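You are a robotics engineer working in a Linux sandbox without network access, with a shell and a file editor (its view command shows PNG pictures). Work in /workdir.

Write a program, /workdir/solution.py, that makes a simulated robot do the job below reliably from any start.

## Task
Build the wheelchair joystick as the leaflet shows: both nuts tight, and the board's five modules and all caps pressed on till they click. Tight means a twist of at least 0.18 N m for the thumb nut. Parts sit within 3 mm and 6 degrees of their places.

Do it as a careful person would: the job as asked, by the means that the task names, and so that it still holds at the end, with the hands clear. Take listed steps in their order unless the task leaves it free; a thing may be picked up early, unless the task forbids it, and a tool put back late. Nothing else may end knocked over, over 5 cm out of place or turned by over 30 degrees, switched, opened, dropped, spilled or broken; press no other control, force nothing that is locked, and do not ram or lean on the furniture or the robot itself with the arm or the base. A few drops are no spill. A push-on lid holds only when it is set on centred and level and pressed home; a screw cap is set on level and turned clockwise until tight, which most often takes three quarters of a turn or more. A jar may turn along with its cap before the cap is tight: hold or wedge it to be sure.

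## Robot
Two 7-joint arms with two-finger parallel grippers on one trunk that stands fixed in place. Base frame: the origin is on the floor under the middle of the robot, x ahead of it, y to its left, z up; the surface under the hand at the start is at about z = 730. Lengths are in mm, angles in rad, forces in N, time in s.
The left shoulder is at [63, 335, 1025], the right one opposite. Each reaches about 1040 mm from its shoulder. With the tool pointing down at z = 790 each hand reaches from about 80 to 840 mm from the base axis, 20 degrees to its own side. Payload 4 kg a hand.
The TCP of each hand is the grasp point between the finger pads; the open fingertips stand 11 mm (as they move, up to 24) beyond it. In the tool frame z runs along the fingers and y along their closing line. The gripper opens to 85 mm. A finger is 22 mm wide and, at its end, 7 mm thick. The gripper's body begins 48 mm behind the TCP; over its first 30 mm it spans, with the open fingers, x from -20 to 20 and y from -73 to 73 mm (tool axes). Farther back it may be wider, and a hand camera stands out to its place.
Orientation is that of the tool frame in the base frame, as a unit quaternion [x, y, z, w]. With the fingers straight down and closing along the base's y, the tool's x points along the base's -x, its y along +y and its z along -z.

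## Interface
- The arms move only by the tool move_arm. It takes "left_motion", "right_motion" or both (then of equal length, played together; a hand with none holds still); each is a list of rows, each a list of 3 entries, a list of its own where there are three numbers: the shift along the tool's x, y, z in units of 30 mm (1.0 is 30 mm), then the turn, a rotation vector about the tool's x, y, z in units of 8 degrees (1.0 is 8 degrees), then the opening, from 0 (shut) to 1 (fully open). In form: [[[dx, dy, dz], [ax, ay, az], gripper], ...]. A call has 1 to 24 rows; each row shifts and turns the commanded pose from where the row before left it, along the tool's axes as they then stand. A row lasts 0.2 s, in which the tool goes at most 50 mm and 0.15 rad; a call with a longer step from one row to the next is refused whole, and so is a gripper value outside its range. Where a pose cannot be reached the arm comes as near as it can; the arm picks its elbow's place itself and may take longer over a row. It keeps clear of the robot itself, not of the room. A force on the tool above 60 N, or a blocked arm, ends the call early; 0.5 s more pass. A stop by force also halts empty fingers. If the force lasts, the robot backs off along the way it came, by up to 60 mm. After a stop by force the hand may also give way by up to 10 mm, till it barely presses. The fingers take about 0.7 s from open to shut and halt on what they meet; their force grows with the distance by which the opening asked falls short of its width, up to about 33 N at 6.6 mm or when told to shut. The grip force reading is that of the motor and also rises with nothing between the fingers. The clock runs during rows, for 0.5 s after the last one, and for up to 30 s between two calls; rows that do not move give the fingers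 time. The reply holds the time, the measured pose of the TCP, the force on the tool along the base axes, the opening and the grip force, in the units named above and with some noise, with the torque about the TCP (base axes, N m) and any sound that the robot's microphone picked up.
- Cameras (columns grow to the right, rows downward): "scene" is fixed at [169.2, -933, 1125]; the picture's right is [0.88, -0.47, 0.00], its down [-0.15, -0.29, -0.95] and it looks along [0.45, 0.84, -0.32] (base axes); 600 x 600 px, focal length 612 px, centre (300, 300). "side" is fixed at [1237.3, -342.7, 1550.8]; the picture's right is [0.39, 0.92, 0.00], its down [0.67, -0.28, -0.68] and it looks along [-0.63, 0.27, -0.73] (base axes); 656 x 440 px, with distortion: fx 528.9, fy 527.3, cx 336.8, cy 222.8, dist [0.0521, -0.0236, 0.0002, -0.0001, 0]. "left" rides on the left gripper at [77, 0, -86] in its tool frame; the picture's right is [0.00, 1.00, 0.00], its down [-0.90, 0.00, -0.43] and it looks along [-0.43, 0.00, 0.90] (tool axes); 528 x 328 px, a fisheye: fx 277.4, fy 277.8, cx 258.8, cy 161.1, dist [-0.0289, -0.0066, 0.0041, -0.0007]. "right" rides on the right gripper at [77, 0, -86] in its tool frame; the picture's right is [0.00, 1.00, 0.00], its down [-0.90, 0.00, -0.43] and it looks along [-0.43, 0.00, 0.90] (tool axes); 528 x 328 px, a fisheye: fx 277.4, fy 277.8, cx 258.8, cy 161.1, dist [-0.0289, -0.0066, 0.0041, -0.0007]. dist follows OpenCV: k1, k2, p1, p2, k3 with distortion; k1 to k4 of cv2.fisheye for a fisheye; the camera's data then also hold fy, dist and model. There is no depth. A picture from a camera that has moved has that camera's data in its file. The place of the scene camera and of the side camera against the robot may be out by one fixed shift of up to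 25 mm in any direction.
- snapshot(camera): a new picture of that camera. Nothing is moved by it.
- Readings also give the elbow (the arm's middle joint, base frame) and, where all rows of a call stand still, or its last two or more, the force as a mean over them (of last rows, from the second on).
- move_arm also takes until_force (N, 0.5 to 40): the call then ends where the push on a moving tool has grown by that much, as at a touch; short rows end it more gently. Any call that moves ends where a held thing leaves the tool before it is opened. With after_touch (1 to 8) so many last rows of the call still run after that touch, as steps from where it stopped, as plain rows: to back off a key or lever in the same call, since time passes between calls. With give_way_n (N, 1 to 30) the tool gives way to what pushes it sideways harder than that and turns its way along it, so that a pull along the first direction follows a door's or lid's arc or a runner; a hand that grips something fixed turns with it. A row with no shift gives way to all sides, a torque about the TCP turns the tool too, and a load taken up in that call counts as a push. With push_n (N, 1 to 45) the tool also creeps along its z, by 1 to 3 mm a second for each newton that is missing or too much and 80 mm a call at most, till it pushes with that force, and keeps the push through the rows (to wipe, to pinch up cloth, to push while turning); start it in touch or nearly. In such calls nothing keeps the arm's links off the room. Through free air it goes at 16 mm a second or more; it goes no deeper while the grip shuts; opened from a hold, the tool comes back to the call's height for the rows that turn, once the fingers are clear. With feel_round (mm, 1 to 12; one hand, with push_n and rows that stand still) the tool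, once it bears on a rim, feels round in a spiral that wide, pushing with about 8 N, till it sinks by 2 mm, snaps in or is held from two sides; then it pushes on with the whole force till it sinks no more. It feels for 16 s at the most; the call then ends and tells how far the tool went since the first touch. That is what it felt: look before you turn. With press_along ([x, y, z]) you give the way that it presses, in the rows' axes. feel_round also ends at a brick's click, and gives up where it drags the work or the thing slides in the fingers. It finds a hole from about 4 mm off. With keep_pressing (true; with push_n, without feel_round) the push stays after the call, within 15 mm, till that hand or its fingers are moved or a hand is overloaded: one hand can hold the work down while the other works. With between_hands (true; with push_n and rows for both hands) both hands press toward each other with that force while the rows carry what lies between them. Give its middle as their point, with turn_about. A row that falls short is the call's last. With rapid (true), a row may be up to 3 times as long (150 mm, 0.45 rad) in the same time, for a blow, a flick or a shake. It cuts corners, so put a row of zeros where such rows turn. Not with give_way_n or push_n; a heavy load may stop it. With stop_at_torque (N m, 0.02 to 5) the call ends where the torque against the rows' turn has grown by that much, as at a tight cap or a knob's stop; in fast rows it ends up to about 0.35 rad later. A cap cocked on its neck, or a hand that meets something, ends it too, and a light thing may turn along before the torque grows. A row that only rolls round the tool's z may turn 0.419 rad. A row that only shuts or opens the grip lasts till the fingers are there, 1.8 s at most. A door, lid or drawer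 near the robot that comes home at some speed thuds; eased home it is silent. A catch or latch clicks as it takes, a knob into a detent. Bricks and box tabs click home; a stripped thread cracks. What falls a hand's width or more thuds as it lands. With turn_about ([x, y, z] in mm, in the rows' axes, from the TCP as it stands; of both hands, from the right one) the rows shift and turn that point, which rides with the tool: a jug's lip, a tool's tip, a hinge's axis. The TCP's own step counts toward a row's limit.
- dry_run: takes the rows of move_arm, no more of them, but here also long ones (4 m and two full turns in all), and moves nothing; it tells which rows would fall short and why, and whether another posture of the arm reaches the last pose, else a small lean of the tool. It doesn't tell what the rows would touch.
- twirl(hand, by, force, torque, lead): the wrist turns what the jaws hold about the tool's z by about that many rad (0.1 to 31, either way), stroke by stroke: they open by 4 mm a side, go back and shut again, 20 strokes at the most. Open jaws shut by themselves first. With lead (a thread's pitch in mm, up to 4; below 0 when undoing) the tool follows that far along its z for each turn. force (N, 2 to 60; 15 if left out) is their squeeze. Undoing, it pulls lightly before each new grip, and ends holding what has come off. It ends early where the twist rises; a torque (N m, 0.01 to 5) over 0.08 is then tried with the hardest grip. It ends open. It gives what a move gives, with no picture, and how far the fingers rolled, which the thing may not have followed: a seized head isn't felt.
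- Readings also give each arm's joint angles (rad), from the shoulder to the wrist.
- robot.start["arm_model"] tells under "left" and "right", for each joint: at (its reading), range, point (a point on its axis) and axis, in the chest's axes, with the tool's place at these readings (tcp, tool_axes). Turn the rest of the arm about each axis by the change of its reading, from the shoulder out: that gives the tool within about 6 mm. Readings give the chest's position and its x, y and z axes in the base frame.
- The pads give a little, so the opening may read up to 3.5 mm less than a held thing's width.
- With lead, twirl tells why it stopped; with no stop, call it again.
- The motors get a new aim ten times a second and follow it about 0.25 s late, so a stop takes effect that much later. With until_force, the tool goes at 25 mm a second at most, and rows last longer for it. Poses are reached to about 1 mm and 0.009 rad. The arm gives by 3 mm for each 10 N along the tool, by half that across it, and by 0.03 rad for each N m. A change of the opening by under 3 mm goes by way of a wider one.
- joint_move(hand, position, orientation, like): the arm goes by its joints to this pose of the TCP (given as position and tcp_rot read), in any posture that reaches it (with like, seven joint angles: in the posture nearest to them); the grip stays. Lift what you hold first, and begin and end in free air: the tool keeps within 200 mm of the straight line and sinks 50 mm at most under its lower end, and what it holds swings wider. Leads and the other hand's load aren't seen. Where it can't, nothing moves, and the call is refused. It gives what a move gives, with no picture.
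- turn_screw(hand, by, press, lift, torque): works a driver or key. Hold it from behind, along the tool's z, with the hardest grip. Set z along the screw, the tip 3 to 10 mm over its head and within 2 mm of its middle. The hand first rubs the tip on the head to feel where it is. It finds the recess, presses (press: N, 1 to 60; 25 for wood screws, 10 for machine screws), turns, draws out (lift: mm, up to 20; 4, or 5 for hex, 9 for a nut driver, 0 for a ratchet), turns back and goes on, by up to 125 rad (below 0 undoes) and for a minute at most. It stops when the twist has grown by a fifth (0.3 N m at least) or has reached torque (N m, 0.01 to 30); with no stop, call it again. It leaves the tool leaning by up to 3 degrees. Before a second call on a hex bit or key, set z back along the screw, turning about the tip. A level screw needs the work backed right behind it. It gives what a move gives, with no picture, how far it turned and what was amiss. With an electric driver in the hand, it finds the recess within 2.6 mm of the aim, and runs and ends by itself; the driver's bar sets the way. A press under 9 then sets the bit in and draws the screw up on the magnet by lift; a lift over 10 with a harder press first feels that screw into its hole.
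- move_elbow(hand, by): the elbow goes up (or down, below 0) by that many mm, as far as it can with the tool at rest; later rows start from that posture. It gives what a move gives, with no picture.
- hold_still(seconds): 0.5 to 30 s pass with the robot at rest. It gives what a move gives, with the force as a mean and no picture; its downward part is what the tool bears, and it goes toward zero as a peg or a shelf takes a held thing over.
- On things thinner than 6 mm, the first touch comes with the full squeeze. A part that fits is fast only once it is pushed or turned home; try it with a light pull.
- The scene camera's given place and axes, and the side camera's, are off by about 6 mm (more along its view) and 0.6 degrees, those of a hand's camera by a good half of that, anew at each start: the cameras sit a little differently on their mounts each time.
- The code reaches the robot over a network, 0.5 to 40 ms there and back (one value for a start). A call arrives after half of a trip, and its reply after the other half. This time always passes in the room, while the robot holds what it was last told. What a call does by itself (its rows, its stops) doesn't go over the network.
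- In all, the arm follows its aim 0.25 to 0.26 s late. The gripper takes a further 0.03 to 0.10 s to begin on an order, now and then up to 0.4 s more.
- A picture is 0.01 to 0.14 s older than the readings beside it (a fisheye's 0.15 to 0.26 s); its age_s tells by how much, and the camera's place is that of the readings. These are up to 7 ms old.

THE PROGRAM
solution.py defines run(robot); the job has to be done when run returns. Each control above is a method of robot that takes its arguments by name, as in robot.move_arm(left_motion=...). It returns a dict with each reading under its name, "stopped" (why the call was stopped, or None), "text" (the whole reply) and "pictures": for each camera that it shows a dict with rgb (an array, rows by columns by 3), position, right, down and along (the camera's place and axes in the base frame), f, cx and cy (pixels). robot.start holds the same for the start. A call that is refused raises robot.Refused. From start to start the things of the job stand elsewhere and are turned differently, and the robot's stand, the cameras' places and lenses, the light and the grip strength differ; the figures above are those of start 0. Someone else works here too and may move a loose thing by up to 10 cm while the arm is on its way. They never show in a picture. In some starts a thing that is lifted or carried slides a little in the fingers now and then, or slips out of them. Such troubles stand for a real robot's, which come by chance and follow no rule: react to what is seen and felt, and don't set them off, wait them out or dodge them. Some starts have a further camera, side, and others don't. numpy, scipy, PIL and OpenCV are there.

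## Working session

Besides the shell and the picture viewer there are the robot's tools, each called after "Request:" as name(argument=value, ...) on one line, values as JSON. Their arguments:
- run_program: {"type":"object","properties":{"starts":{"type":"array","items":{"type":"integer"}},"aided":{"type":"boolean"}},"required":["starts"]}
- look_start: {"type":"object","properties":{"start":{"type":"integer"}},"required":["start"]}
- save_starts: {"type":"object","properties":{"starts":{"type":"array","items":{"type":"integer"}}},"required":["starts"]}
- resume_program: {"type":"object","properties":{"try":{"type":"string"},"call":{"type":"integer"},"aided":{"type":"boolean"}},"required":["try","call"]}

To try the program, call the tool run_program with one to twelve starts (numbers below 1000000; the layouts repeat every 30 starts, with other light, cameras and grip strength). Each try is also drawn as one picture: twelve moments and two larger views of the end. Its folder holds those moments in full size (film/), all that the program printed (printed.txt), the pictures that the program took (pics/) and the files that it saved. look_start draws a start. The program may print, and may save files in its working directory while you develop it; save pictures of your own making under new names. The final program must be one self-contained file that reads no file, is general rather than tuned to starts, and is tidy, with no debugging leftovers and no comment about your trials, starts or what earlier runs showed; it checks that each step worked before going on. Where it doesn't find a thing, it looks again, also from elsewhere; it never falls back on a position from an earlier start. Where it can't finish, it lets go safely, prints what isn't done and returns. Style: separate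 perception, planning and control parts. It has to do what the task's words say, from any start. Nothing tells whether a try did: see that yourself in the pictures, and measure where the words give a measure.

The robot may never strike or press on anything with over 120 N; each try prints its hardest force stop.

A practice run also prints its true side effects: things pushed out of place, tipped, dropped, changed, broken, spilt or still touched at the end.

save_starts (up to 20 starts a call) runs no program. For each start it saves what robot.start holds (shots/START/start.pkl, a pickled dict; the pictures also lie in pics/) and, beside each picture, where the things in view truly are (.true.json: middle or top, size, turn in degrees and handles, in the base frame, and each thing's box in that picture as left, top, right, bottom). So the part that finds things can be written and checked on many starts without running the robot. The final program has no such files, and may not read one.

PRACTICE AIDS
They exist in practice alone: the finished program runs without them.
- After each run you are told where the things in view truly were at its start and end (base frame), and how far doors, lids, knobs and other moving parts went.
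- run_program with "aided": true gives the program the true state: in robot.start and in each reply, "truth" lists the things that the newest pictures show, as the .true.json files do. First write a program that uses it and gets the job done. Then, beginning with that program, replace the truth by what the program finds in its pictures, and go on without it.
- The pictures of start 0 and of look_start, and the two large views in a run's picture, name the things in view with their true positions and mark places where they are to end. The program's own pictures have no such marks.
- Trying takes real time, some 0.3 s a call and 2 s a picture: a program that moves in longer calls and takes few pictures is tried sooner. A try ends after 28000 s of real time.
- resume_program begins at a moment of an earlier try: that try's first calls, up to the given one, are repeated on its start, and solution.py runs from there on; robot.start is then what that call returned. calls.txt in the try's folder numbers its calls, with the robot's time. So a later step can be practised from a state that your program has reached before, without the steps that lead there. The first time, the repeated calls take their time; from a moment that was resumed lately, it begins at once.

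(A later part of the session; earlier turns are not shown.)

```bash
cd /workdir && cat src/34_measure.py src/60_control.py
```

```text
# ======================================================================================
# Perception: fine measuring by edges, and calibration of the hand cameras
# ======================================================================================

@dataclass
class Edges:
    """Visible edge points of a shape in one view, and where the picture has them."""
    view: View
    points: np.ndarray
    normals: np.ndarray
    contrast: np.ndarray
    pixels: np.ndarray
    weights: np.ndarray = None

    def errors(self, camera_from_shape):
        return ((self.view.pixels(apply(camera_from_shape, self.points)) - self.pixels) * self.normals).sum(1)


def visible_edges(view, shape, T, others=()):
    """The edges of shape at T that view should show, with the change of colour across each."""
    eye = view.eye
    points, tangents = shape.edges(apply(inverse(T), eye))
    world = apply(T, points)
    pixels = view.project(world)
    along = view.project(world + 0.1 * tangents @ T[:3, :3].T) - pixels
    distance = np.linalg.norm(world - eye, axis=1)
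    seen = view.shows(pixels) & (np.linalg.norm(along, axis=1) * distance > 0.03 * view.focal[0])
    points, pixels, distance = points[seen], pixels[seen], distance[seen]
    normals = unit(along[seen]) @ np.array([[0.0, 1.0], [-1.0, 0.0]])
    rays = view.rays((pixels + np.array([-0.15, 0.15, -1.2, 1.2])[:, None, None] * normals).reshape(-1, 2))
    depth, colour, owner = render([(shape, T), *others], eye, rays)
    depth, colour, owner = depth.reshape(4, -1), colour.reshape(4, len(points), 3), owner.reshape(4, -1)
    own = (np.abs(depth[:2] - distance) < 1.5) & (owner[:2] == 0)
    keep = own.any(0) & (depth[:2].min(0) > distance - 1.5)
    keep &= (np.abs(depth[0] - depth[1]) > 3) | (np.linalg.norm(colour[1] - colour[0], axis=1) > 4)
    contrast = (colour[1] - colour[0] + colour[3] - colour[2]) / 2
    return Edges(view, points[keep], normals[keep], contrast[keep], pixels[keep])


def snap_edges(edges, reach):
    """Moves each edge point to the best matching edge of the picture within reach pixels."""
    steps = np.arange(-reach - 1, reach + 1.01, 0.5)
    normals = edges.normals[:, None, None]
    sideways = normals[..., ::-1] * [1, -1] * np.array([-1.0, 0.0, 1.0])[:, None]
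    taps = edges.pixels[:, None, None] + normals * steps[:, None, None] + sideways
    profile = edges.view.sample(edges.view.rgb, taps).mean(2)
    gradient = profile[:, 2:] - profile[:, :-2]
    trust = np.clip((np.linalg.norm(edges.contrast, axis=1, keepdims=True) - 25) / 50, 0, 0.85)
    signed = (gradient * unit(edges.contrast)[:, None]).sum(-1)
    unsigned = np.linalg.norm(gradient, axis=-1) * np.where(signed < 0, 1 - trust, 1)
    strength = trust * np.maximum(signed, 0) + (1 - trust) * unsigned
    left, mid, right, offsets = strength[:, :-2], strength[:, 1:-1], strength[:, 2:], steps[2:-2]
    merit = np.where((mid > left) & (mid >= right), np.sqrt(mid) * np.exp(-0.5 * (offsets / reach) ** 2), 0)
    best = np.arange(len(merit)), merit.argmax(1)
    curvature = np.minimum(left[best] - 2 * mid[best] + right[best], -1e-6)
    offset = offsets[best[1]] + 0.25 * np.clip((left[best] - right[best]) / curvature, -1, 1)
    weights = np.where(merit[best] > 0, np.clip((mid[best] - 2.5) / 18, 0, 1), 0)
    return replace(edges, pixels=edges.pixels + offset[:, None] * edges.normals, weights=weights)


def robust_solve(errors, weights, spread, scale, start):
    """Parameters near start that make errors(parameters) small; spread is how far each may be from zero."""
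    x, here = start.copy(), errors(start)
    steps = np.minimum(spread, 1.0) * 1e-3
    slope = np.column_stack([(errors(x + d) - here) / h for d, h in zip(np.diag(steps), steps)])
    for _ in range(4):
        trust = weights / (1 + (here / scale) ** 2) ** 2
        normal = slope.T @ (slope * trust[:, None]) + np.diag(1 / spread ** 2)
        x -= np.linalg.solve(normal, slope.T @ (trust * here) + x / spread ** 2)
        here = errors(x)
    return x, here


ON_TABLE = (5, 5, 0, 0, 0, 0.2)


def fit(view, shape, T, others=(), spread=ON_TABLE, pivot=None, reaches=(3, 2, 1.5)):
    """Fits shape to the edges of view by shifts and turns in the frame pivot, within spread.

    Returns the pose and the share of the shape's strong edges that the picture has there.
    """
    pivot = pose(*T[:3, 3]) if pivot is None else pivot
    spread, local, x, share = np.maximum(spread, 1e-5), inverse(pivot) @ T, np.zeros(6), 0.0
    camera = inverse(view.pose) @ pivot
    for reach in reaches:
        edges = visible_edges(view, shape, T, others)
        if len(edges.points) < 12:
            return T, 0.0
        edges = snap_edges(edges, reach)
        x, errors = robust_solve(lambda x: edges.errors(camera @ rigid(x[:3], x[3:]) @ local), edges.weights,
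                                 spread, reach / 2.5, x)
        T = pivot @ rigid(x[:3], x[3:]) @ local
        expected = np.minimum(np.linalg.norm(edges.contrast, axis=1), 80) + 1
        share = np.average((np.abs(errors) < 1) & (edges.weights > 0.2), weights=expected)
    return T, share


def calibrate(views, things):
    """Adjusts the camera's mount, and the poses of things, till the views of that camera agree."""
    mount, nominal = views[0].mount, Mount().pose
    sightings = []
    for view, thing in itertools.product(views, things):
        if np.linalg.norm(view.eye - thing.pose[:3, 3]) < 420:
            others = [(other.shape, other.pose) for other in things if other is not thing]
            score, T = match(view, thing.shape, [thing.pose], 15, others)
            if score > 0.75:
                sightings.append((view, thing, T, others))
    seen = [thing for thing in things if sum(thing is sighting[1] for sighting in sightings) > 1]
    sightings = [sighting for sighting in sightings if sighting[1] in seen]
    spread = np.array([6, 6, 6, 0.02, 0.02, 0.02] + [10, 10, 0.2] * len(seen))
    x, first = np.zeros(len(spread)), [thing.pose for thing in seen]

    def unpack(x):
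        return nominal @ rigid(x[:3], x[3:6]), {
            thing: T @ pose(dx, dy, 0, yaw) for thing, T, (dx, dy, yaw) in zip(seen, first, x[6:].reshape(-1, 3))}

    def errors(x):
        mounted, poses = unpack(x)
        return np.concatenate([edges.errors(inverse(edges.view.tool @ mounted) @ poses[thing])
                               for thing, edges in found])

    for reach, scale in ((3, 8), (4, 2), (3, 1.2), (2, 0.8), (1.5, 0.6)):
        found = [(thing, visible_edges(view, thing.shape, T if scale > 5 else thing.pose, others))
                 for view, thing, T, others in sightings]
        found = [(thing, snap_edges(edges, reach)) for thing, edges in found if len(edges.points) > 12]
        weights = np.concatenate([edges.weights for _, edges in found])
        x, residuals = robust_solve(errors, weights, spread, scale, x)
        mount.pose, poses = unpack(x)
        for thing in seen:
            thing.pose = poses[thing]
    return np.median(np.abs(residuals[weights > 0.3]))


def locate(view, scene, thing):
    """Measures a thing near where it is believed to be; None if it is not there."""
    shape, others, step = thing.shape, scene.shapes(thing), yaw_step(thing.shape)
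    repeat, towards = thing.repeat(thing.pose), thing.pose[:3, 3] - view.eye
    angles = np.arange(-repeat / 2, repeat / 2, step / 2) if shape.radius < 25 else np.array([-step, 0, step])
    rises = [TABLE + floor - thing.pose[2, 3] for floor in thing.floors] if len(thing.floors) > 1 else [0]
    fits = []
    for rise in rises:
        poses = turned_about_middle(shape, shifted(thing.pose, towards * rise / towards[2]), angles if repeat else [0])
        score, T = match(view, shape, poses, 14, others)
        if np.linalg.norm(T[:2, 3] - poses[0][:2, 3]) > 10:
            score, T = match(view, shape, [T], 14, others)
        T, share = fit(view, shape, T, others + view.carried, ON_TABLE if repeat else (5, 5, 0, 0, 0, 0))
        if score > 0.5 and score + share / 3 > 0.75:
            fits.append((share, T))
    return max(fits, key=lambda found: found[0], default=(0, None))[1]


def still_there(view, scene, part):
    """Whether a part is where it was measured, seen with the fingers round it and in their shadow."""
    here, nearby = (match(view, part.shape, [part.pose], reach, scene.shapes(part), 0.8)[0] for reach in (1.5, 8))
    return here > max(0.35, nearby - 0.06)


def review(view, scene):
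    """Checks the things that view should show well, and looks in it for those that are gone."""
    gone = []
    for thing in (*scene.loose(), scene.rest):
        if thing.pose is None or np.linalg.norm(thing.pose[:3, 3] - view.eye) > 340:
            continue
        points, others = apply(thing.pose, thing.shape.points[::7]), scene.shapes(thing)
        hidden = render(others + view.carried, view.eye, unit(points - view.eye))[2] >= 0
        if np.mean(view.shows(view.project(points)) & ~hidden) > 0.75:
            if match(view, thing.shape, [thing.pose], 8, others)[0] < 0.55:
                gone.append(thing)
    for thing in gone:
        thing.lose()
    for thing in gone:
        search(Map([view], thing.last_place, (130 + thing.shape.radius,) * 2), scene, [thing])
    return gone


def measure_seat(view, scene, part):
    """The pose of the seat of a part, and the direction in which it goes off that seat."""
    base = scene.base.pose
    if part.carrier is None:
        return base @ part.seat, UP
    carrier = scene.part(part.carrier)
    loose = carrier.name == "stick unit"
    T, _ = fit(view, carrier.shape, base @ carrier.seat, scene.assembly(carrier) + view.carried,
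               (0.4, 0.4, 0, 0.03, 0.03, 0) if loose else (0.7, 0.7, 0, 0, 0, 0.01), reaches=(4, 2, 1.5))
    return T @ inverse(carrier.seat) @ part.seat, T[:3, 2]


def measure_fitted(view, scene, part):
    """The pose of a part that was put on its seat, or None if the view does not show it there."""
    seat = scene.base.pose @ part.seat
    T, share = fit(view, part.shape, seat, scene.assembly(part), (2, 2, 0, 0, 0, 0.05 * bool(part.period)),
                   reaches=(4, 2, 1.5))
    return T if share > 0.2 else None
# ======================================================================================
# Control: the arms
# ======================================================================================

class Setback(Exception):
    """A step did not work out; it can be tried again."""


@dataclass
class Load:
    part: Part
    hold: np.ndarray                # the part in the tool frame
    width: float
    askew: bool = False             # it has shifted in a way that is not known


class Arm:
    """One arm with its gripper and camera. Moves start from the measured pose, so errors do not add up."""

    def __init__(self, robot, hand, readings):
        self.robot, self.hand, self.readings = robot, hand, readings
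        self.mount, self.opening, self.load, self.sounds = Mount(), 85.0, None, []

    def reading(self, name):
        return np.array(self.readings[f"{self.hand}_{name}"], float)

    @property
    def pose(self):
        return rigid(self.reading("position"), Rotation.from_quat(self.reading("tcp_rot")).as_rotvec())

    @property
    def width(self):
        return float(self.reading("gripper_width"))

    @property
    def roll(self):
        return math.pi - SIDES[self.hand] * self.reading("joint angles")[6]

    @property
    def carried(self):
        return [(self.load.part.shape, self.load.hold)] if self.load else []

    @property
    def bodies(self):
        return hand_bodies(min(85, max(self.width, self.opening)), self.carried)

    def row(self, shift=(0, 0, 0), turn=(0, 0, 0)):
        return [[float(v) / 30 for v in shift], [math.degrees(v) / 8 for v in turn], min(1.0, self.opening / 85)]

    def rows(self, poses, step):
        rows, here = [], self.pose
        for T in poses:
            start, way = here, inverse(here) @ T
            count = math.ceil(max(1, np.linalg.norm(way[:3, 3]) / step, np.linalg.norm(turn_of(way)) / 0.145))
            for share in np.arange(1, count + 1) / count:
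                there = start @ rigid(way[:3, 3] * share, turn_of(way) * share)
                way_on, here = inverse(here) @ there, there
                rows.append(self.row(way_on[:3, 3], turn_of(way_on)))
        return rows

    def play(self, rows, **options):
        """Plays rows and tells why they were stopped, if they were."""
        for first in range(0, len(rows), 24):
            reply = self.robot.move_arm(**{f"{self.hand}_motion": rows[first:first + 24]}, **options)
            self.readings.update(reply)
            self.sounds += [sound for line in reply["text"].splitlines() if line.startswith("heard:")
                            for sound in ("snap", "pop", "crack") if sound in line]
            if self.load:
                self.check_load(reply["stopped"] or "")
            if reply["stopped"]:
                return reply["stopped"]
        return None

    def check_load(self, stopped):
        load = self.load
        if self.width < 2 or "left the tool" in stopped:
            self.load, load.part.last_place = None, self.pose[:3, 3]
            raise Setback(f"the {load.part.name} slipped out of the fingers")
        if abs(self.width - load.width) > 1.8 and not load.askew:
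            load.askew = True
            raise Setback(f"the {load.part.name} shifted in the fingers")

    def move(self, poses, step=48, rest=0):
        """Goes through the poses in free air and rests for so many rows."""
        if self.play(self.rows(poses, step) + [self.row()] * rest):
            raise Setback(f"the {self.hand} arm was stopped on its way")

    def settle(self, T, within=0.45):
        """Comes to rest at T as exactly as the arm allows."""
        for _ in range(2):
            error = inverse(T) @ self.pose
            if np.linalg.norm(error[:2, 3]) < within and abs(error[2, 3]) < 2 and np.linalg.norm(turn_of(error)) < 0.005:
                return
            self.move([T], 20, rest=2)
        if np.linalg.norm(self.pose[:3, 3] - T[:3, 3]) > 3:
            raise Setback(f"the {self.hand} arm fell short")

    def advance(self, T, step, force):
        """Goes towards T till the push on the tool has grown by force; tells whether it did."""
        return bool(self.play(self.rows([T], step), until_force=force))

    def feel_in(self):
        """Lets a held part that bears on a rim find its way in."""
        self.play([self.row()] * 2, push_n=8, feel_round=5)

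    def set_opening(self, opening, rest=1):
        self.opening = opening
        self.play([self.row()] * rest)

    def let_go(self, opening):
        self.load = None
        self.set_opening(opening, 2)

    def turn(self, angle, opening, rest=0, **options):
        """Sets the opening, then rolls about the tool's axis; tells whether that was stopped."""
        wait, self.opening = opening != self.opening, opening
        count = math.ceil(abs(angle) / 0.41)
        rows = [self.row()] * wait + [self.row(turn=(0, 0, angle / count))] * count + [self.row()] * rest
        return bool(self.play(rows, **options))

    def twist(self):
        """The torque against a clockwise turn, as the mean of some readings."""
        torques = []
        for _ in range(3):
            torques.append(self.reading("wrist_torque")[2])
            self.play([self.row()])
        return np.mean(torques + [self.reading("wrist_torque")[2]])

    def look(self):
        picture = self.robot.snapshot(camera=self.hand)["pictures"][self.hand]
        return View(picture, self.reading("position"), min(85.0, self.width), self.mount, self.carried)
```

```bash
cd /workdir && cat src/50_plan.py
```

```text
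# ======================================================================================
# Planning: reach, clearance, grasps, free places and routes
# ======================================================================================

SIDES = {"left": 1, "right": -1}
DOWNWARD = np.diag([-1.0, 1.0, -1.0, 1.0])
LOOK_BACK = 60.0                    # how far behind a grasp the hand stands to look at the part
WORK_PLACE = np.array([480.0, 0.0])  # where both arms reach well
NO_WAY = math.inf


def tool_pose(position, yaw, tilt=(0, 0, 0)):
    """The tool pointing down, at yaw 0 with its camera towards the robot, then tilted."""
    return rigid(position, tilt) @ pose(yaw=yaw) @ DOWNWARD


def tool_angles(T):
    axis = np.array([T[1, 2], -T[0, 2], 0.0])
    tilt = unit(axis) * math.atan2(np.linalg.norm(axis), -T[2, 2])
    return yaw_of(rigid(turn=-tilt) @ T @ DOWNWARD), tilt


def backed(T, distance):
    return T @ pose(z=-distance)


def wrist_of(hand, T):
    """Where the wrist is, seen from the shoulder."""
    return T[:3, 3] - 310 * T[:3, 2] - (63, 335 * SIDES[hand], 1025)


def bearing_of(hand, T):
    return math.atan2(*wrist_of(hand, T)[1::-1])


def roll_of(hand, T):
    """The turn of the tool against the arm, which must stay between 0 and a full turn."""
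    return (tool_angles(T)[0] - bearing_of(hand, T)) % (2 * math.pi)


def strain(hand, T):
    """How awkward a pose of the tool is for an arm: 0 at ease, NO_WAY out of reach."""
    reach, across = np.linalg.norm(wrist_of(hand, T)), -SIDES[hand] * T[1, 3]
    if not 265 < reach < 712 or across > 300:
        return NO_WAY
    roll = abs(wrap(roll_of(hand, T)))
    if roll < 0.25:
        return NO_WAY
    return max(0, reach - 650) / 60 + max(0, 330 - reach) / 40 + max(0, across - 100) / 100 + 4 * max(0, 0.7 - roll)


def hand_bodies(opening, load=()):
    """The shapes that move with the tool, with their poses in its frame."""
    return [(hand_shape(round(opening)), np.eye(4)), (wrist_shape(), np.eye(4)), *load]


def clearance(bodies, T, obstacles, most):
    """How near the bodies come to the obstacles with the tool at T, up to most."""
    for (body, local), (shape, at) in itertools.product(bodies, obstacles):
        most = gap(shape, at, body, T @ local, most)
        if most <= 0:
            break
    return most


def cleared(bodies, T, obstacles, margin, direction=UP):
    """T, moved along direction till the bodies are clear of the obstacles by margin."""
    while (room := clearance(bodies, T, obstacles, margin)) < margin:
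        T = shifted(T, direction * max(3, margin - room))
    return T


def working_cost(hand, T, width, obstacles, back):
    """The cost of working at T and as far as back behind it, and an opening that has room there."""
    cost = max(strain(hand, T), strain(hand, backed(T, back)))
    if cost == NO_WAY:
        return NO_WAY, width
    options, shut = [], clearance(hand_bodies(width), T, obstacles, 3)
    if shut < 1:
        return NO_WAY, width
    for spare, narrowness in ((14, 0), (9, 0.7), (5, 1.5)):
        room = clearance(hand_bodies(width + spare), T, obstacles, 8)
        options.append((narrowness + 8 / room - 1 if room > 1 else NO_WAY, width + spare))
        if room > 5:
            break
    crowding, opening = min(options)
    return cost + crowding + 3 / shut - 1, opening


@dataclass
class Stop:
    """A pose of the tool at which a part is gripped or let go, with the opening of the fingers there."""
    cost: float
    tool: np.ndarray
    opening: float


@dataclass
class Transfer:
    """A way to move a part: to its seat if there is no spot, else to that spot on the table."""
    hand: str
    pick: Stop
    hold: np.ndarray                # the part in the tool frame
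    width: float
    spot: Stop = None


def holds_of(part, floor, pitch=0.0):
    """The ways to hold an upright part that stands at that height: its pose in the tool frame, width and cost."""
    sine = math.sin(pitch)
    usable = [grip for grip in part.grips if floor + grip.height > TABLE]
    for (rank, grip), flip in itertools.product(enumerate(usable), (0, math.pi) if part.period else (0,)):
        tips = pose(grip.x, 0, grip.height + 11 * abs(sine), grip.yaw + flip) @ pose(-11 * sine * math.cos(pitch))
        yield inverse(backed(tips @ rigid(turn=(0, pitch, 0)) @ DOWNWARD, finger_tip(grip.width))), grip.width, 2 * rank


def stops_at(hand, poses, hold, width, obstacles, back):
    """The usable stops for a part at any of the poses, the cheapest first."""
    stops = []
    for T in poses:
        cost, opening = working_cost(hand, T @ inverse(hold), width, obstacles, back)
        if cost < NO_WAY:
            stops.append(Stop(cost, T @ inverse(hold), opening))
    return sorted(stops, key=lambda stop: stop.cost)


def seat_stops(scene, hand, part, hold, width):
    """The stops at the seat of a part, from which it can also be lifted clear of the assembly."""
    seat = scene.base.pose @ part.seat
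    over_stick = abs(part.seat[0, 3] - STICK_X) < part.shape.high[0]
    back = max(LOOK_BACK, over_stick * (scene.base.shape.high[2] + 16 - part.seat[2, 3]))
    return stops_at(hand, part.equivalents(seat), hold, width, scene.shapes(part), back)


def cheapest_pair(hand, picks, places):
    """The cost of the best pick and place, counting the turn of the wrist between them, and the pick."""
    rolls = [[roll_of(hand, stop.tool) for stop in stops] for stops in (picks, places)]
    return min(((pick.cost + place.cost + 0.15 * abs(a - b), pick) for pick, a in zip(picks, rolls[0])
                for place, b in zip(places, rolls[1])), key=lambda pair: pair[0], default=(NO_WAY, None))


def plan_transfer(scene, part, active):
    """How to take a part to its seat, or to a spot from where that can be done; None if there is no way."""
    obstacles = scene.shapes(part)

    @lru_cache
    def seatings(floor):
        return [(hand, hold, width, cost, places) for hand in HANDS for hold, width, cost in holds_of(part, floor)
                if (places := seat_stops(scene, hand, part, hold, width))]

    def direct(T):
        options = []
        for hand, hold, width, extra, places in seatings(T[2, 3]):
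            picks = stops_at(hand, part.equivalents(T), hold, width, obstacles, LOOK_BACK)
            cost, pick = cheapest_pair(hand, picks, places)
            options.append((cost + extra + 0.5 * (hand != active), Transfer(hand, pick, hold, width)))
        return min(options, key=lambda option: option[0], default=(NO_WAY, None))

    cost, transfer = direct(part.pose)
    if cost < NO_WAY or not seatings(TABLE):
        return transfer
    least = min(extra + places[0].cost for *_, extra, places in seatings(TABLE))
    return plan_ferry(scene, part, (scene.base.pose @ part.seat)[:2, 3], lambda T: direct(T)[0] < least + 2)


def seats_in_reach(T, limit):
    """Whether, with the base at T, each of its ends is within the reach of an arm."""
    return all(any(290 < np.linalg.norm(wrist_of(hand, tool_pose(apply(T, (x, 0, z)), 0))) < limit for hand in HANDS)
               for x, z in ((STUD_X, 140), (-STUD_X, 140), (STICK_X, 170), (0, 160)))


def plan_base_move(scene):
    return plan_ferry(scene, scene.base, WORK_PLACE, lambda T: seats_in_reach(T, 685))


def plan_ferry(scene, part, goal, suits):
    """How to take a part to a free spot near goal that suits; the tool is pitched or rolled if need be."""
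    obstacles, transfers = scene.shapes(part), []
    for pitch, roll in itertools.product((0, 0.27, -0.27, 0.52, 0.79), (0, 0.13, -0.13)):
        if transfers and transfers[0].pick.cost < 2 * abs(pitch) + 20 * abs(roll):
            continue
        for hand, (hold, width, extra) in itertools.product(HANDS, holds_of(part, TABLE, pitch)):
            tips = pose(z=finger_tip(width))
            rolled = pose(z=abs(roll) * width / 2) @ tips @ rigid(turn=(roll, 0, 0)) @ inverse(tips) @ hold
            for pick in stops_at(hand, part.equivalents(part.pose), rolled, width, obstacles, LOOK_BACK)[:1]:
                pick.cost += extra + 2 * abs(pitch) + 20 * abs(roll)
                transfers.append(Transfer(hand, pick, hold, width))
        transfers.sort(key=lambda transfer: transfer.pick.cost)
    for transfer in transfers[:4]:
        transfer.spot = plan_spot(scene, part, transfer.hand, transfer.hold, transfer.width,
                                  transfer.pick.tool @ transfer.hold, goal, suits)
        if transfer.spot:
            return transfer
    return None


def plan_spot(scene, part, hand, hold, width, start, goal, suits=lambda T: True):
    """A stop at which the hand can set a part down on free table, on its way from start to goal."""
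    obstacles, (x, y) = scene.shapes(part), np.mgrid[250:900:20, -600:600:20].reshape(2, -1)
    order = np.argsort(np.hypot(x - start[0, 3], y - start[1, 3]) + 1.3 * np.hypot(x - goal[0], y - goal[1]))
    yaws = yaw_of(start) + math.pi / 6 * np.array([0, 1, -1, 2, -2, 3, -3, 4, -4, 5, -5, 6])
    for margin, dearest in ((30, 1.5), (14, 5)):
        for i, yaw in itertools.product(order, yaws):
            T = pose(x[i], y[i], TABLE, yaw)
            tool = T @ inverse(hold)
            if any(cv2.pointPolygonTest(scene.area, corner[:2], False) < 0 for corner in apply(T, part.shape.corners[::2])):
                continue
            if strain(hand, tool) < dearest and clearance([(part.shape, hold)], tool, obstacles, margin) >= margin:
                cost, opening = working_cost(hand, tool, width, obstacles, LOOK_BACK)
                if cost < dearest and suits(T):
                    return Stop(cost, tool, opening)
    return None


def plan_vantages(scene, hand, point, distance, bodies):
    """Poses from which the camera of a hand sees the point from about that far, the easiest first."""
    obstacles, options = scene.shapes(), []
    for pitch, yaw in itertools.product((0, 0.35, 0.7), np.arange(0, 6.28, math.pi / 6)):
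        T = backed(pose(*point[:2], TABLE, yaw) @ rigid(turn=(0, pitch, 0)) @ DOWNWARD, distance)
        if strain(hand, T) < NO_WAY and clearance(bodies, T, obstacles, 20) >= 20:
            options.append((strain(hand, T) + 2 * pitch, T))
    return sorted(options, key=lambda option: option[0])


def plan_seat_view(scene, hand, part, tool, bodies):
    """A pose near the seat from which the camera sees it past the held part."""
    half_x, half_y = np.abs(apply(bodies[-1][1], part.shape.corners)).max(0)[:2]
    shifts = [(0, side * (half_y + 50)) for side in (1, -1)]
    options = []
    for penalty, (dx, dy) in zip((1, 1, 0, 2), shifts + [(-half_x - 18, 0), (0, 0)] * int(half_x < 40)):
        T = cleared(bodies, backed(tool, 25) @ pose(dx, dy), scene.shapes(), 16)
        T[2, 3] = max(T[2, 3], TABLE + 3 * half_x ** 0.8)
        options.append((penalty + min(strain(hand, T), 10), T))
    return min(options, key=lambda option: option[0])[1]


def plan_stroke(scene, hand, tool, opening):
    """The longest turn of the tool about the upright through its TCP that has room: its first pose and its size."""
    step, bodies, obstacles = 0.1, hand_bodies(opening), scene.shapes()
    bearing = bearing_of(hand, tool)
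    poses = [tool_pose(tool[:3, 3], bearing + roll) for roll in np.arange(5.4, 0.85, -step)]
    runs, count = ndimage.label([clearance(bodies, T, obstacles, 4) >= 4 for T in poses])
    longest = max((np.flatnonzero(runs == run + 1) for run in range(count)), key=len, default=[0])[:34]
    return poses[longest[0]], step * (len(longest) - 1)


def sweep(hand, start, roll, goal, step):
    """Poses one row apart on the straight way to goal; the tool turns the way that its wrist allows."""
    (yaw0, tilt0), (yaw1, tilt1) = tool_angles(start), tool_angles(goal)
    about = roll_of(hand, goal) - roll + bearing_of(hand, goal) - bearing_of(hand, start)
    turn = about + wrap(yaw1 - yaw0 - about)
    shift = goal[:3, 3] - start[:3, 3]
    count = math.ceil(max(1, np.linalg.norm(shift) / step, (abs(turn) + np.linalg.norm(tilt1 - tilt0)) / 0.14))
    return [tool_pose(start[:3, 3] + share * shift, yaw0 + share * turn, tilt0 + share * (tilt1 - tilt0))
            for share in np.linspace(0, 1, count + 1)]


def plan_route(scene, hand, start, roll, goal, bodies, margin=16):
    """Poses that lead to goal clear of everything; a load is carried as low as that allows."""
    loaded, obstacles, routes = len(bodies) > 2, scene.shapes(), []
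    line = sweep(hand, start, roll, goal, 30 if loaded else 42)
    far = math.dist(start[:2, 3], goal[:2, 3]) > 60
    for bow in (0, 90, 180, -70, 270):
        path, needed = [], []
        for share, T in zip(np.linspace(0, 1, len(line)), line):
            T = shifted(T, (-bow * math.sin(math.pi * share), 0, 0))
            lowest = min(apply(T @ local, body.corners)[:, 2].min() for body, local in bodies)
            lift = TABLE + (25 if loaded else 100 * far) - lowest
            T = cleared(bodies, shifted(T, UP * (lift if loaded and far else max(lift, 0))), obstacles, margin)
            path.append(T)
            needed.append(T[2, 3])
        needed = ndimage.maximum_filter1d(needed, 3)
        heights = np.minimum(np.maximum.accumulate(needed), np.maximum.accumulate(needed[::-1])[::-1])
        path = [shifted(T, UP * (z - T[2, 3])) for T, z in zip(path, heights)]
        reaches = np.array([np.linalg.norm(wrist_of(hand, T)) for T in path])
        excess = max(0, heights.max() - max(start[2, 3], goal[2, 3], TABLE + 170))
        cost = abs(bow) + 3 * excess + 40 * (max(0, reaches.max() - 720) + max(0, 255 - reaches.min()))
        routes.append((cost, path + [goal]))
        if cost < abs(bow) + 60 or not far:
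            break
    return min(routes, key=lambda route: route[0])[1]


def spread_out(hand, vantages, count, roll):
    """So many easy vantages whose rolls lie well apart, in the order that suits a wrist at roll."""
    chosen = []
    for _ in range(min(count, len(vantages))):
        def merit(vantage):
            apart = min((abs(wrap(roll_of(hand, vantage[1]) - roll_of(hand, T))) for T in chosen), default=0)
            return 2 * min(apart, 5 / count) - vantage[0] - 0.1 * abs(roll_of(hand, vantage[1]) - roll)
        chosen.append(max(vantages, key=merit)[1])
    return sorted(chosen, key=lambda T: abs(roll_of(hand, T) - roll))


def plan_calibration(scene, hand, things, bodies):
    """Three vantages round the place, within easy reach, that has the most to show."""
    def interest(point):
        near = sum(math.sqrt(thing.shape.radius) * math.exp(-(math.dist(thing.pose[:2, 3], point) / 110) ** 2)
                   for thing in things)
        return near / (1 + 3 * strain(hand, tool_pose((*point, TABLE + 150), math.pi)))
    point = max(itertools.product(range(380, 640, 30), range(-450, 451, 30)), key=interest)
    return spread_out(hand, plan_vantages(scene, hand, point, 150, bodies), 3, math.pi - SIDES[hand] * 1.5)
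```

```bash
cd /workdir && cat src/70_job.py; cat mk.sh devlog.py spies.py x1.py ed.py lg.sh
```

```text
# ======================================================================================
# The job
# ======================================================================================

OVERVIEWS = ((520, -40), (580, 190), (540, 420))    # x, and y towards the hand's own side
OVERVIEW_HEIGHT = 1060.0
ATTEMPTS = 9
TIGHT = 0.18


class Failure(Exception):
    """The job cannot be finished."""


class Job:
    def __init__(self, robot):
        readings = dict(robot.start)
        self.arms = {hand: Arm(robot, hand, readings) for hand in HANDS}
        self.arm, self.scene = self.arms["right"], Scene()

    # ---- getting about

    def travel(self, goal, opening=None, rest=0, margin=16):
        arm = self.arm
        bodies = hand_bodies(max(arm.width, opening)) if opening else arm.bodies
        route = plan_route(self.scene, arm.hand, arm.pose, arm.roll, goal, bodies, margin)
        if opening and opening != arm.opening:
            arm.move(route[:1], 25)
            arm.opening, route = opening, route[1:]
        arm.move(route, 30 if arm.load else 48, rest)

    def park(self):
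        side = SIDES[self.arm.hand]
        self.travel(tool_pose((400, 520 * side, 980), 2.2 * side))

    def use(self, hand):
        if hand != self.arm.hand:
            self.park()
            self.arm = self.arms[hand]

    def withdraw(self, distance=LOOK_BACK):
        """Draws the hand straight back till it is clear of everything, and comes to rest."""
        arm = self.arm
        T = arm.pose
        arm.move([cleared(arm.bodies, backed(T, distance), self.scene.shapes(), 8, -T[:3, 2])], 20, rest=3)

    # ---- finding things

    def overview(self):
        """Pictures of the whole table: each hand takes those of its own side, then makes room."""
        views = {}
        other = next(hand for hand in HANDS if hand != self.arm.hand)
        for hand, places in ((self.arm.hand, OVERVIEWS[2:]), (other, OVERVIEWS), (self.arm.hand, OVERVIEWS[1::-1])):
            self.arm = self.arms[hand]
            for x, y in places:
                self.travel(tool_pose((x, y * SIDES[hand], OVERVIEW_HEIGHT), math.pi / 2 * SIDES[hand]), 85, rest=3)
                views.setdefault(hand, []).append(self.arm.look())
        return views

    def search_table(self, views):
        scene, table = self.scene, Map(sum(views.values(), []), (620, -30), (400, 700))
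        if scene.leaflet.pose is None:
            scene.leaflet.pose = table.leaflet()
        search(table, scene, [part for part in scene.loose() if part.pose is None and not self.holds(part)])

    def holds(self, part):
        return bool(self.arm.load) and self.arm.load.part is part

    def survey(self):
        """Finds everything, and calibrates each camera on a group of parts that it sees from three sides."""
        scene, views = self.scene, self.overview()
        self.search_table(views)
        for hand in sorted(HANDS, key=lambda hand: hand != self.arm.hand):
            self.use(hand)
            things = [part for part in scene.parts if part.pose is not None]
            for T in plan_calibration(scene, hand, things, self.arm.bodies):
                self.travel(T, rest=3)
                views[hand].append(self.arm.look())
            if calibrate(views[hand], things) > 0.6:
                raise Failure(f"the {hand} camera could not be calibrated")
        if any(part.pose is None for part in scene.parts):
            self.search_table(views)
        places = [part.pose[:2, 3] for part in scene.parts if part.pose is not None]
        scene.area = cv2.convexHull(np.float32(places))
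        scene.note_rest()

    def seek(self, part):
        """Looks for a part round its last place, from two sides, and then all over the table."""
        scene, views = self.scene, []
        if part.last_place is not None:
            hands = [self.arm.hand] if self.arm.load else HANDS
            options = {hand: plan_vantages(scene, hand, part.last_place, 200, self.arm.bodies) for hand in hands}
            hand = min(hands, key=lambda h: options[h][0][0] + (h != self.arm.hand) if options[h] else NO_WAY)
            self.use(hand)
            for T in spread_out(hand, options[hand], 2, self.arm.roll):
                self.travel(T, None if self.arm.load else 85, rest=3)
                views.append(self.arm.look())
                search(Map(views, part.last_place, (150 + part.shape.radius,) * 2), scene, [part])
                if part.pose is not None:
                    return
        if self.arm.load:
            raise Setback(f"the {part.name} is not where it was")
        self.park()
        self.search_table(self.overview())
        if part.pose is None:
            raise Setback(f"the {part.name} was not found")

    def measure(self, view, part):
        """Measures a part in a view; tells whether it was there."""
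        T = locate(view, self.scene, part)
        if T is None:
            part.lose()
        else:
            part.pose = T
            self.scene.note_rest()
        return T is not None

    # ---- handling parts

    def plan(self, part):
        transfer = plan_base_move(self.scene) if part is self.scene.base else plan_transfer(
            self.scene, part, self.arm.hand)
        if transfer is None:
            raise Setback(f"no way was found to move the {part.name}")
        return transfer

    def pick(self, part):
        """Looks at a part from close by, grips it and lifts it; returns the transfer that it is for."""
        scene, transfer = self.scene, self.plan(part)
        self.use(transfer.hand)
        arm, tool, opening = self.arm, transfer.pick.tool, transfer.pick.opening
        self.travel(cleared(hand_bodies(opening), backed(tool, LOOK_BACK), scene.shapes(), 16, -tool[:3, 2]), opening, 3)
        view = arm.look()
        there = self.measure(view, part)
        review(view, scene)
        if not there or scene.base.pose is None:
            raise Setback(f"the {'base' if there else part.name} has been moved")
        transfer = self.plan(part)
        if transfer.hand != arm.hand:
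            raise Setback(f"the {part.name} is better taken with the other hand")
        tool, opening = transfer.pick.tool, transfer.pick.opening
        above = cleared(hand_bodies(opening), backed(tool, 12), scene.shapes(), 8, -tool[:3, 2])
        self.travel(above, opening, 2, margin=7)
        if arm.advance(backed(tool, 3), 5, 4):
            raise Setback(f"the fingers met something beside the {part.name}")
        arm.move([tool], 5, rest=3)
        view = arm.look()
        if not still_there(view, scene, part):
            raise Setback(f"the {part.name} is not between the fingers")
        error = (inverse(arm.pose) @ part.pose - inverse(tool) @ part.pose)[:3, 3]
        arm.set_opening(0, 2)
        if abs(arm.width - transfer.width) > 1.3:
            self.tell_apart(view, part)
            raise Setback(f"the fingers did not shut on the {part.name}")
        arm.load, part.pose = Load(part, shifted(transfer.hold, error * (1, 0, 1)), arm.width), None
        arm.move([shifted(arm.pose, 22 * UP)], 11)
        return transfer

    def tell_apart(self, view, part):
        """Swaps a part for one that looks like it and has the width that the fingers have found."""
        for other in self.scene.loose():
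            if other is not part and not other.period and abs(other.grips[0].width - self.arm.width) < 0.8:
                if match(view, other.shape, [part.pose], 3, light=0.8)[0] > 0.85:
                    part.pose, other.pose = other.pose, part.pose
                    return

    def set_down(self, spot):
        """Sets the held part down on the table at that stop."""
        arm, scene, load = self.arm, self.scene, self.arm.load
        above = cleared(arm.bodies, shifted(spot.tool, (35 if load.askew else 12) * UP), scene.shapes(), 8)
        self.travel(above, rest=2)
        touched = arm.advance(shifted(spot.tool, -8 * UP), 2.5, 3)
        T = arm.pose @ load.hold
        if not load.askew and (not touched or T[2, 3] > TABLE + 12):
            raise Setback(f"the {load.part.name} did not meet the table")
        arm.let_go(spot.opening)
        load.part.pose = pose(*T[:2, 3], TABLE, yaw_of(T))
        self.withdraw()
        if load.askew:
            load.part.lose()

    def aim(self, part):
        """Measures the held part and its seat; returns the stop there and the way off the seat."""
        arm, scene, load = self.arm, self.scene, self.arm.load
        for _ in range(3):
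            if scene.base.pose is None:
                self.seek(scene.base)
            stops = seat_stops(scene, arm.hand, part, load.hold, load.width)
            if not stops:
                raise Setback(f"the seat of the {part.name} cannot be reached")
            stop = min(stops, key=lambda stop: stop.cost + 0.15 * abs(roll_of(arm.hand, stop.tool) - arm.roll))
            in_base = inverse(scene.base.pose @ part.seat) @ stop.tool @ load.hold
            self.travel(plan_seat_view(scene, arm.hand, part, stop.tool, arm.bodies), rest=3)
            view = arm.look()
            if self.measure(view, scene.base):
                seat, way_off = measure_seat(view, scene, part)
                stop.tool = pose(*seat[:3, 3], yaw_of(seat)) @ in_base @ inverse(load.hold)
                return replace(stop, tool=shifted(stop.tool, UP * part.thread)), way_off
        raise Setback("the base is not where it was")

    def seat(self, part):
        """Lowers the held part onto its seat; returns the stop there."""
        arm = self.arm
        for _ in range(2):
            stop, way_off = self.aim(part)
            above = cleared(arm.bodies, shifted(stop.tool, 8 * way_off), self.scene.shapes(), 7, way_off)
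            self.travel(above, rest=2, margin=6)
            arm.settle(above)
            if self.lower(stop.tool, way_off, part.clicks):
                return stop
            self.withdraw(10)
        raise Setback(f"the {part.name} did not go onto its seat")

    def lower(self, tool, way_off, clicks):
        """Goes down to tool, firmly or feeling round where the part catches; tells whether it is home."""
        arm = self.arm

        def height():
            return arm.pose[2, 3] - tool[2, 3]

        def home():
            return arm.sounds[-1:] == ["snap"] if clicks else -4 < height() < 2.2

        def push(force):
            arm.advance(shifted(arm.pose, -UP * (max(height(), 0) + 3 + 0.6 * force)), 1.2, force)

        arm.sounds.clear()
        if not (arm.advance(shifted(tool, 4 * way_off), 2.5, 2.5) or arm.advance(shifted(tool, -5 * UP), 1.2, 2)):
            return home() and clicks
        if not home():
            push(12 if clicks else 5)
        if not home() and height() > 2:
            arm.feel_in()
        for force in (16, 22) * clicks:
            if not home():
                push(force)
        return home()

    def screw_down(self, part, tool):
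        """Turns a nut that stands on its thread down, stroke by stroke, till it is tight."""
        arm, wide = self.arm, self.arm.width + 8
        arm.let_go(wide)
        tool = shifted(tool, -UP * (part.thread - 2))
        first, stroke = plan_stroke(self.scene, arm.hand, tool, wide)
        if stroke < 0.6:
            raise Failure(f"there is no room to turn the {part.name}")
        self.travel(first, rest=2, margin=3.5)
        arm.settle(first, 0.7)
        turned = 0.0
        while turned < 60:
            stopped = arm.turn(stroke, 0, stop_at_torque=0.1)
            turned += max(0.3, roll_of(arm.hand, first) - roll_of(arm.hand, arm.pose))
            arm.turn(roll_of(arm.hand, arm.pose) - roll_of(arm.hand, first) or 0.01, wide)
            if stopped and self.tighten(first, stroke, wide):
                return
        raise Failure(f"the {part.name} did not get tight")

    def tighten(self, first, stroke, wide):
        return True

    def fit(self, part):
        stop = self.seat(part)
        if part.thread:
            self.screw_down(part, stop.tool)
        else:
            self.arm.let_go(stop.opening)
        self.scene.attach(part)
        self.withdraw()
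        view = self.arm.look()
        if self.measure(view, self.scene.base):
            measure_fitted(view, self.scene, part)

    def recover(self):
        """Draws back after a setback and sets down what the hand still holds."""
        arm = self.arm
        if arm.load:
            self.withdraw(15)
            part, hold, width = arm.load.part, arm.load.hold, arm.load.width
            spot = plan_spot(self.scene, part, arm.hand, hold, width, arm.pose @ hold, arm.pose[:2, 3])
            if spot is None:
                raise Failure(f"there is no room to set the {part.name} down")
            self.set_down(spot)
        else:
            arm.set_opening(max(arm.opening, arm.width + 8) if arm.opening < arm.width else arm.opening)
            self.withdraw(30)

    def install(self, part):
        """Brings a part to its seat, by way of a spot on the table if need be, and tries again after setbacks."""
        scene, troubled = self.scene, False
        for _ in range(ATTEMPTS):
            try:
                if troubled:
                    self.recover()
                troubled = False
                for needed in (scene.base, part):
                    if needed.pose is None:
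                        self.seek(needed)
                transfer = self.pick(part if seats_in_reach(scene.base.pose, 705) else scene.base)
                if transfer.spot is None:
                    return self.fit(part)
                self.set_down(transfer.spot)
            except Setback as setback:
                print(f"Setback: {setback}.")
                troubled = True
        raise Failure(f"the {part.name} could not be fitted")

    def build(self):
        self.survey()
        for part in self.scene.parts[1:]:
            self.install(part)
            print(f"Fitted the {part.name}.")
        self.park()


def run(robot):
    job = Job(robot)
    try:
        job.build()
    except (Failure, Setback, robot.Refused) as failure:
        print(f"Stopped: {failure}.")
#!/bin/sh
# mk.sh [dev]: builds solution.py
cd /workdir; python3 - "$@" <<'P'
import sys,glob
s='\n\n'.join(open(f).read().rstrip('\n')+'\n' for f in sorted(glob.glob('src/*.py')))
if len(sys.argv)>1:
    s+=open('devlog.py').read().replace("exec(open('/workdir/spies.py').read())",open('spies.py').read())
    for f in sys.argv[2:]: s+='\n'+open(f).read()
open('solution.py','w').write(s); print(len(s.splitlines()),'lines')
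P


# ---------------------------------------------------------------- development logging
import pickle as _pk, sys as _sys, time as _time, traceback as _tb
_LOG = open('log.txt', 'w'); _PICS = open('views.pkl', 'wb'); _MOVES = open('moves.pkl', 'wb'); _S = dict(job=None, n=0, calls=0, t=0)
def log(*a):
    print(*a, file=_LOG, flush=True)
def _where(skip=2):
    f = _sys._getframe(skip); names = []
    while f and len(names) < 6:
        n = f.f_code.co_name
        if n in ('build', 'run'): break
        if n not in ('play', 'install', '_wrapped', 'call'): names.append(n)
        f = f.f_back
    return '.'.join(names[::-1])
def _f(v, n=1): return '[' + ' '.join('%.*f' % (n, x) for x in v) + ']'
class _Robot:
    def __init__(s, r): s.r = r; s.start = r.start; s.Refused = r.Refused
    def __getattr__(s, name):
        def call(**kw):
            rep = getattr(s.r, name)(**kw); _S['calls'] += 1
            h = 'left' if 'left_motion' in kw or kw.get('camera') == 'left' or kw.get('hand') == 'left' else 'right'
            _S['t'] = rep.get('t', _S['t'])
            if name == 'snapshot':
                job = _S['job']; arm = job.arms.get(kw['camera']); sc = job.scene; pic = dict(rep['pictures'][kw['camera']])
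                pic['rgb'] = cv2.imencode('.png', pic['rgb'])[1]
                if arm:
                    pic.update(tcp=arm.reading('position'), width=min(85., arm.width), hand=h, name=_where(), truth=rep.get('truth', []), t=_S['t'], call=_S['calls'],
                           mount=arm.mount.pose.copy(), load=(arm.load.part.name, arm.load.hold.copy()) if arm.load else None,
                           belief={p.name: p.pose for p in (*sc.parts, sc.rest, sc.leaflet)}, fitted=[p.name for p in sc.parts if p.fitted])
                    _pk.dump(pic, _PICS); _PICS.flush()
                log('#%d t%.0f PIC %d %s %s' % (_S['calls'], _S['t'], _S['n'], h, _where())); _S['n'] += 1; _S['truth'] = rep.get('truth', [])
            else:
                _pk.dump(dict(name=name, kw=kw, where=_where(), hand=h, aim=_S.get('aim'), rep={k: v for k, v in rep.items() if k not in ('pictures',)}), _MOVES); _MOVES.flush()
                o = ' '.join('%s=%s' % (k, round(v, 2) if isinstance(v, float) else v) for k, v in kw.items() if 'motion' not in k)
                extra = [l for l in rep['text'].splitlines() if l.startswith('heard') or 'short' in l or 'felt' in l]
                R = Rotation.from_quat(rep[h + '_tcp_rot']).as_matrix()
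                log('#%d t%.0f %s %s r%d %s p%s y%.2f w%.1f F%s Tz%.2f %s %s' % (_S['calls'], _S['t'], h[0], _where(), len(kw.get(h + '_motion', [])), o, _f(rep[h + '_position']) + (' e' + _f(rep[h + '_position'] - _S['aim'][:3, 3]) if _S.get('aim') is not None and np.linalg.norm(rep[h + '_position'] - _S['aim'][:3, 3]) < 15 else ''),
                    math.atan2(-R[1, 0], -R[0, 0]), rep[h + '_gripper_width'], _f(rep.get(h + '_mean force', rep[h + '_wrist_force'])), rep[h + '_wrist_torque'][2],
                    'STOP ' + rep['stopped'][:150] if rep['stopped'] else '', ' | '.join(extra)[:300]))
            return rep
        return call
def _spy(name, show):
    old = globals()[name]
    def _wrapped(*a, **k):
        t = _time.process_time(); out = old(*a, **k)
        try: log('   >', name, show(out, *a, **k), 'cpu %.1f' % (_time.process_time() - t))
        except Exception as e: log('   >', name, 'logerr', repr(e))
        return out
    globals()[name] = _wrapped
def _p(T): return 'None' if T is None else '%s yaw %.1f lean %.1f' % (_f(T[:3, 3]), math.degrees(yaw_of(T)), math.degrees(lean_of(T)))
def _true(T):
    if T is None: return ''
    t = min(_S.get('truth') or [None], key=lambda t: t and math.dist(t['centre'][:2], T[:2, 3]) + 0.3 * abs(t['foot_top_z'][0] - T[2, 3]))
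    return '' if t is None else 'TRUE %s %s z%.0f yaw %.0f tilt %.0f' % (t['name'], _f(t['centre'][:2], 0), t['foot_top_z'][0], t['yaw'], t['tilt'])
exec(open('/workdir/spies.py').read())
_print = print
def print(*a, **k):
    _print(*a, **k)
    if 'file' not in k: _print('***', *a, file=_LOG, flush=True)
_init = Job.__init__
def _job_init(self, robot): _init(self, robot); _S['job'] = self
Job.__init__ = _job_init
_rows = Arm.rows
def _arm_rows(self, poses, step): _S['aim'] = poses[-1]; return _rows(self, poses, step)
Arm.rows = _arm_rows
_run = run
def run(robot):
    try: _run(_Robot(robot))
    except Exception: print(_tb.format_exc())
    print('time %.0f calls %d pics %d cpu %.0f' % (_S['t'], _S['calls'], _S['n'], _time.process_time()))
_spy('locate', lambda T, view, scene, thing: '%s %s moved %s %s' % (thing.name, _p(T), '' if T is None else _f((T - thing.pose)[:2, 3]), _true(T)))
_spy('calibrate', lambda r, views, things: 'residual %.2f mount %s %s' % (r, _f((inverse(Mount().pose) @ views[0].mount.pose)[:3, 3]), _f(np.degrees(turn_of(inverse(Mount().pose) @ views[0].mount.pose)), 2)))
_spy('review', lambda gone, *a: [t.name for t in gone])
_spy('search', lambda r, table, scene, wanted: ''.join('\n        %s %s %s' % (t.name, _p(t.pose), _true(t.pose)) for t in wanted) if len(wanted) < 4 else 'missing %s' % [t.name for t in wanted if t.pose is None])
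_spy('measure_seat', lambda r, view, scene, part: '%s off %s %s' % (part.name, _f((inverse(scene.base.pose @ part.seat) @ r[0])[:3, 3], 2), _p(r[0])))
_spy('plan_transfer', lambda t, scene, part, a: part.name + (' none' if t is None else ' %s cost %.1f open %.1f %s' % (t.hand, t.pick.cost, t.pick.opening, 'ferry to ' + _f(t.spot.tool[:2, 3], 0) if t.spot else '')))
_spy('plan_stroke', lambda r, *a: '%.2f' % r[1])
_spy('still_there', lambda r, view, scene, part: '%s %s score %.2f off %s' % (part.name, r, *(lambda m: (m[0], _f((m[1] - part.pose)[:2, 3])))(match(view, part.shape, [part.pose], 8, scene.shapes(part), light=0.8))))
_spy('measure_fitted', lambda T, view, scene, part: '%s %s' % (part.name, 'None' if T is None else _p(inverse(scene.base.pose @ part.seat) @ T)))
def _tighten(self, first, stroke, wide):
    arm = self.arm
    def back():
        arm.set_opening(wide, 2); arm.move([first], 5, rest=2)
    back()
    arm.set_opening(0, 2)
    for i in range(22):
        arm.turn(0.06, 0, rest=2); T = [arm.reading('wrist_torque')[2]]
        for k in range(4): arm.play([arm.row()]); T.append(arm.reading('wrist_torque')[2])
        log('XX step %d w%.1f g%.0f mean %.3f sd %.2f' % (i, arm.width, arm.reading('grip_force'), np.mean(T), np.std(T)))
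    back()
    for lim in (0.15, 0.2, 0.25, 0.3):
        arm.set_opening(0, 2); st = arm.play([arm.row(turn=(0, 0, 0.06))] * 20, stop_at_torque=lim)
        log('XX slow', lim, bool(st), 'turned %.2f' % (roll_of(arm.hand, first) - roll_of(arm.hand, arm.pose)), 'Tz', arm.reading('wrist_torque')[2]); back()
    for tq in (0.2, 0.3):
        r = arm.robot.twirl(hand=arm.hand, by=1.0, force=60, torque=tq, lead=1.25); arm.readings.update(r)
        log('XX twirl', tq, [l for l in r['text'].splitlines() if not l.startswith(('left', 'right', 'chest', 't:'))])
    arm.opening = 40; arm.move([first], 5, rest=2)
    return True
Job.tighten = _tighten
def _build(self):
    self.survey()
    for n in ('stick unit', 'centring cone', 'cover', 'first thumb nut', 'red cap', 'gaiter', 'gaiter ring', 'handle', 'handle cap'):
        self.install(self.scene.part(n)); print('Fitted', n)
    for c, T in plan_vantages(self.scene, self.arm.hand, apply(self.scene.base.pose, (STICK_X, 0, 0)), 170, self.arm.bodies)[:9:2]:
        self.travel(T, 85, rest=3); self.arm.look()
    self.park()
Job.build = _build
def sub(path,old,new,count=1):
    p='/workdir/src/'+path; s=open(p).read()
    assert s.count(old)>=1,(path,old[:60])
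    assert count!=1 or s.count(old)==1,('many',path,old[:60])
    open(p,'w').write(s.replace(old,new))
def between(path,start,end,new):
    """replaces from start up to (not including) end"""
    p='/workdir/src/'+path; s=open(p).read(); i=s.index(start); j=len(s) if end is None else s.index(end,i+1)
    open(p,'w').write(s[:i]+new+s[j:])
#!/bin/sh
# lg.sh RUN_START from to : compact log between two patterns / line numbers
f=runs/$(echo $1 | sed 's/_/_start/')/log.txt
sed -n "$2,$3p" $f | sed -e 's/STOP stopped in row \([0-9]*\) ([a-z]* hand): the force on the tool changed by as much as was asked[^|]*lies o[a-z ]*/TOUCH\1 /; s/ cpu [0-9.]*$//; s/ lean 0.0//; s/  */ /g; s/until_force/uf/; s/fit.seat.//' | cut -c1-${4:-190}
```

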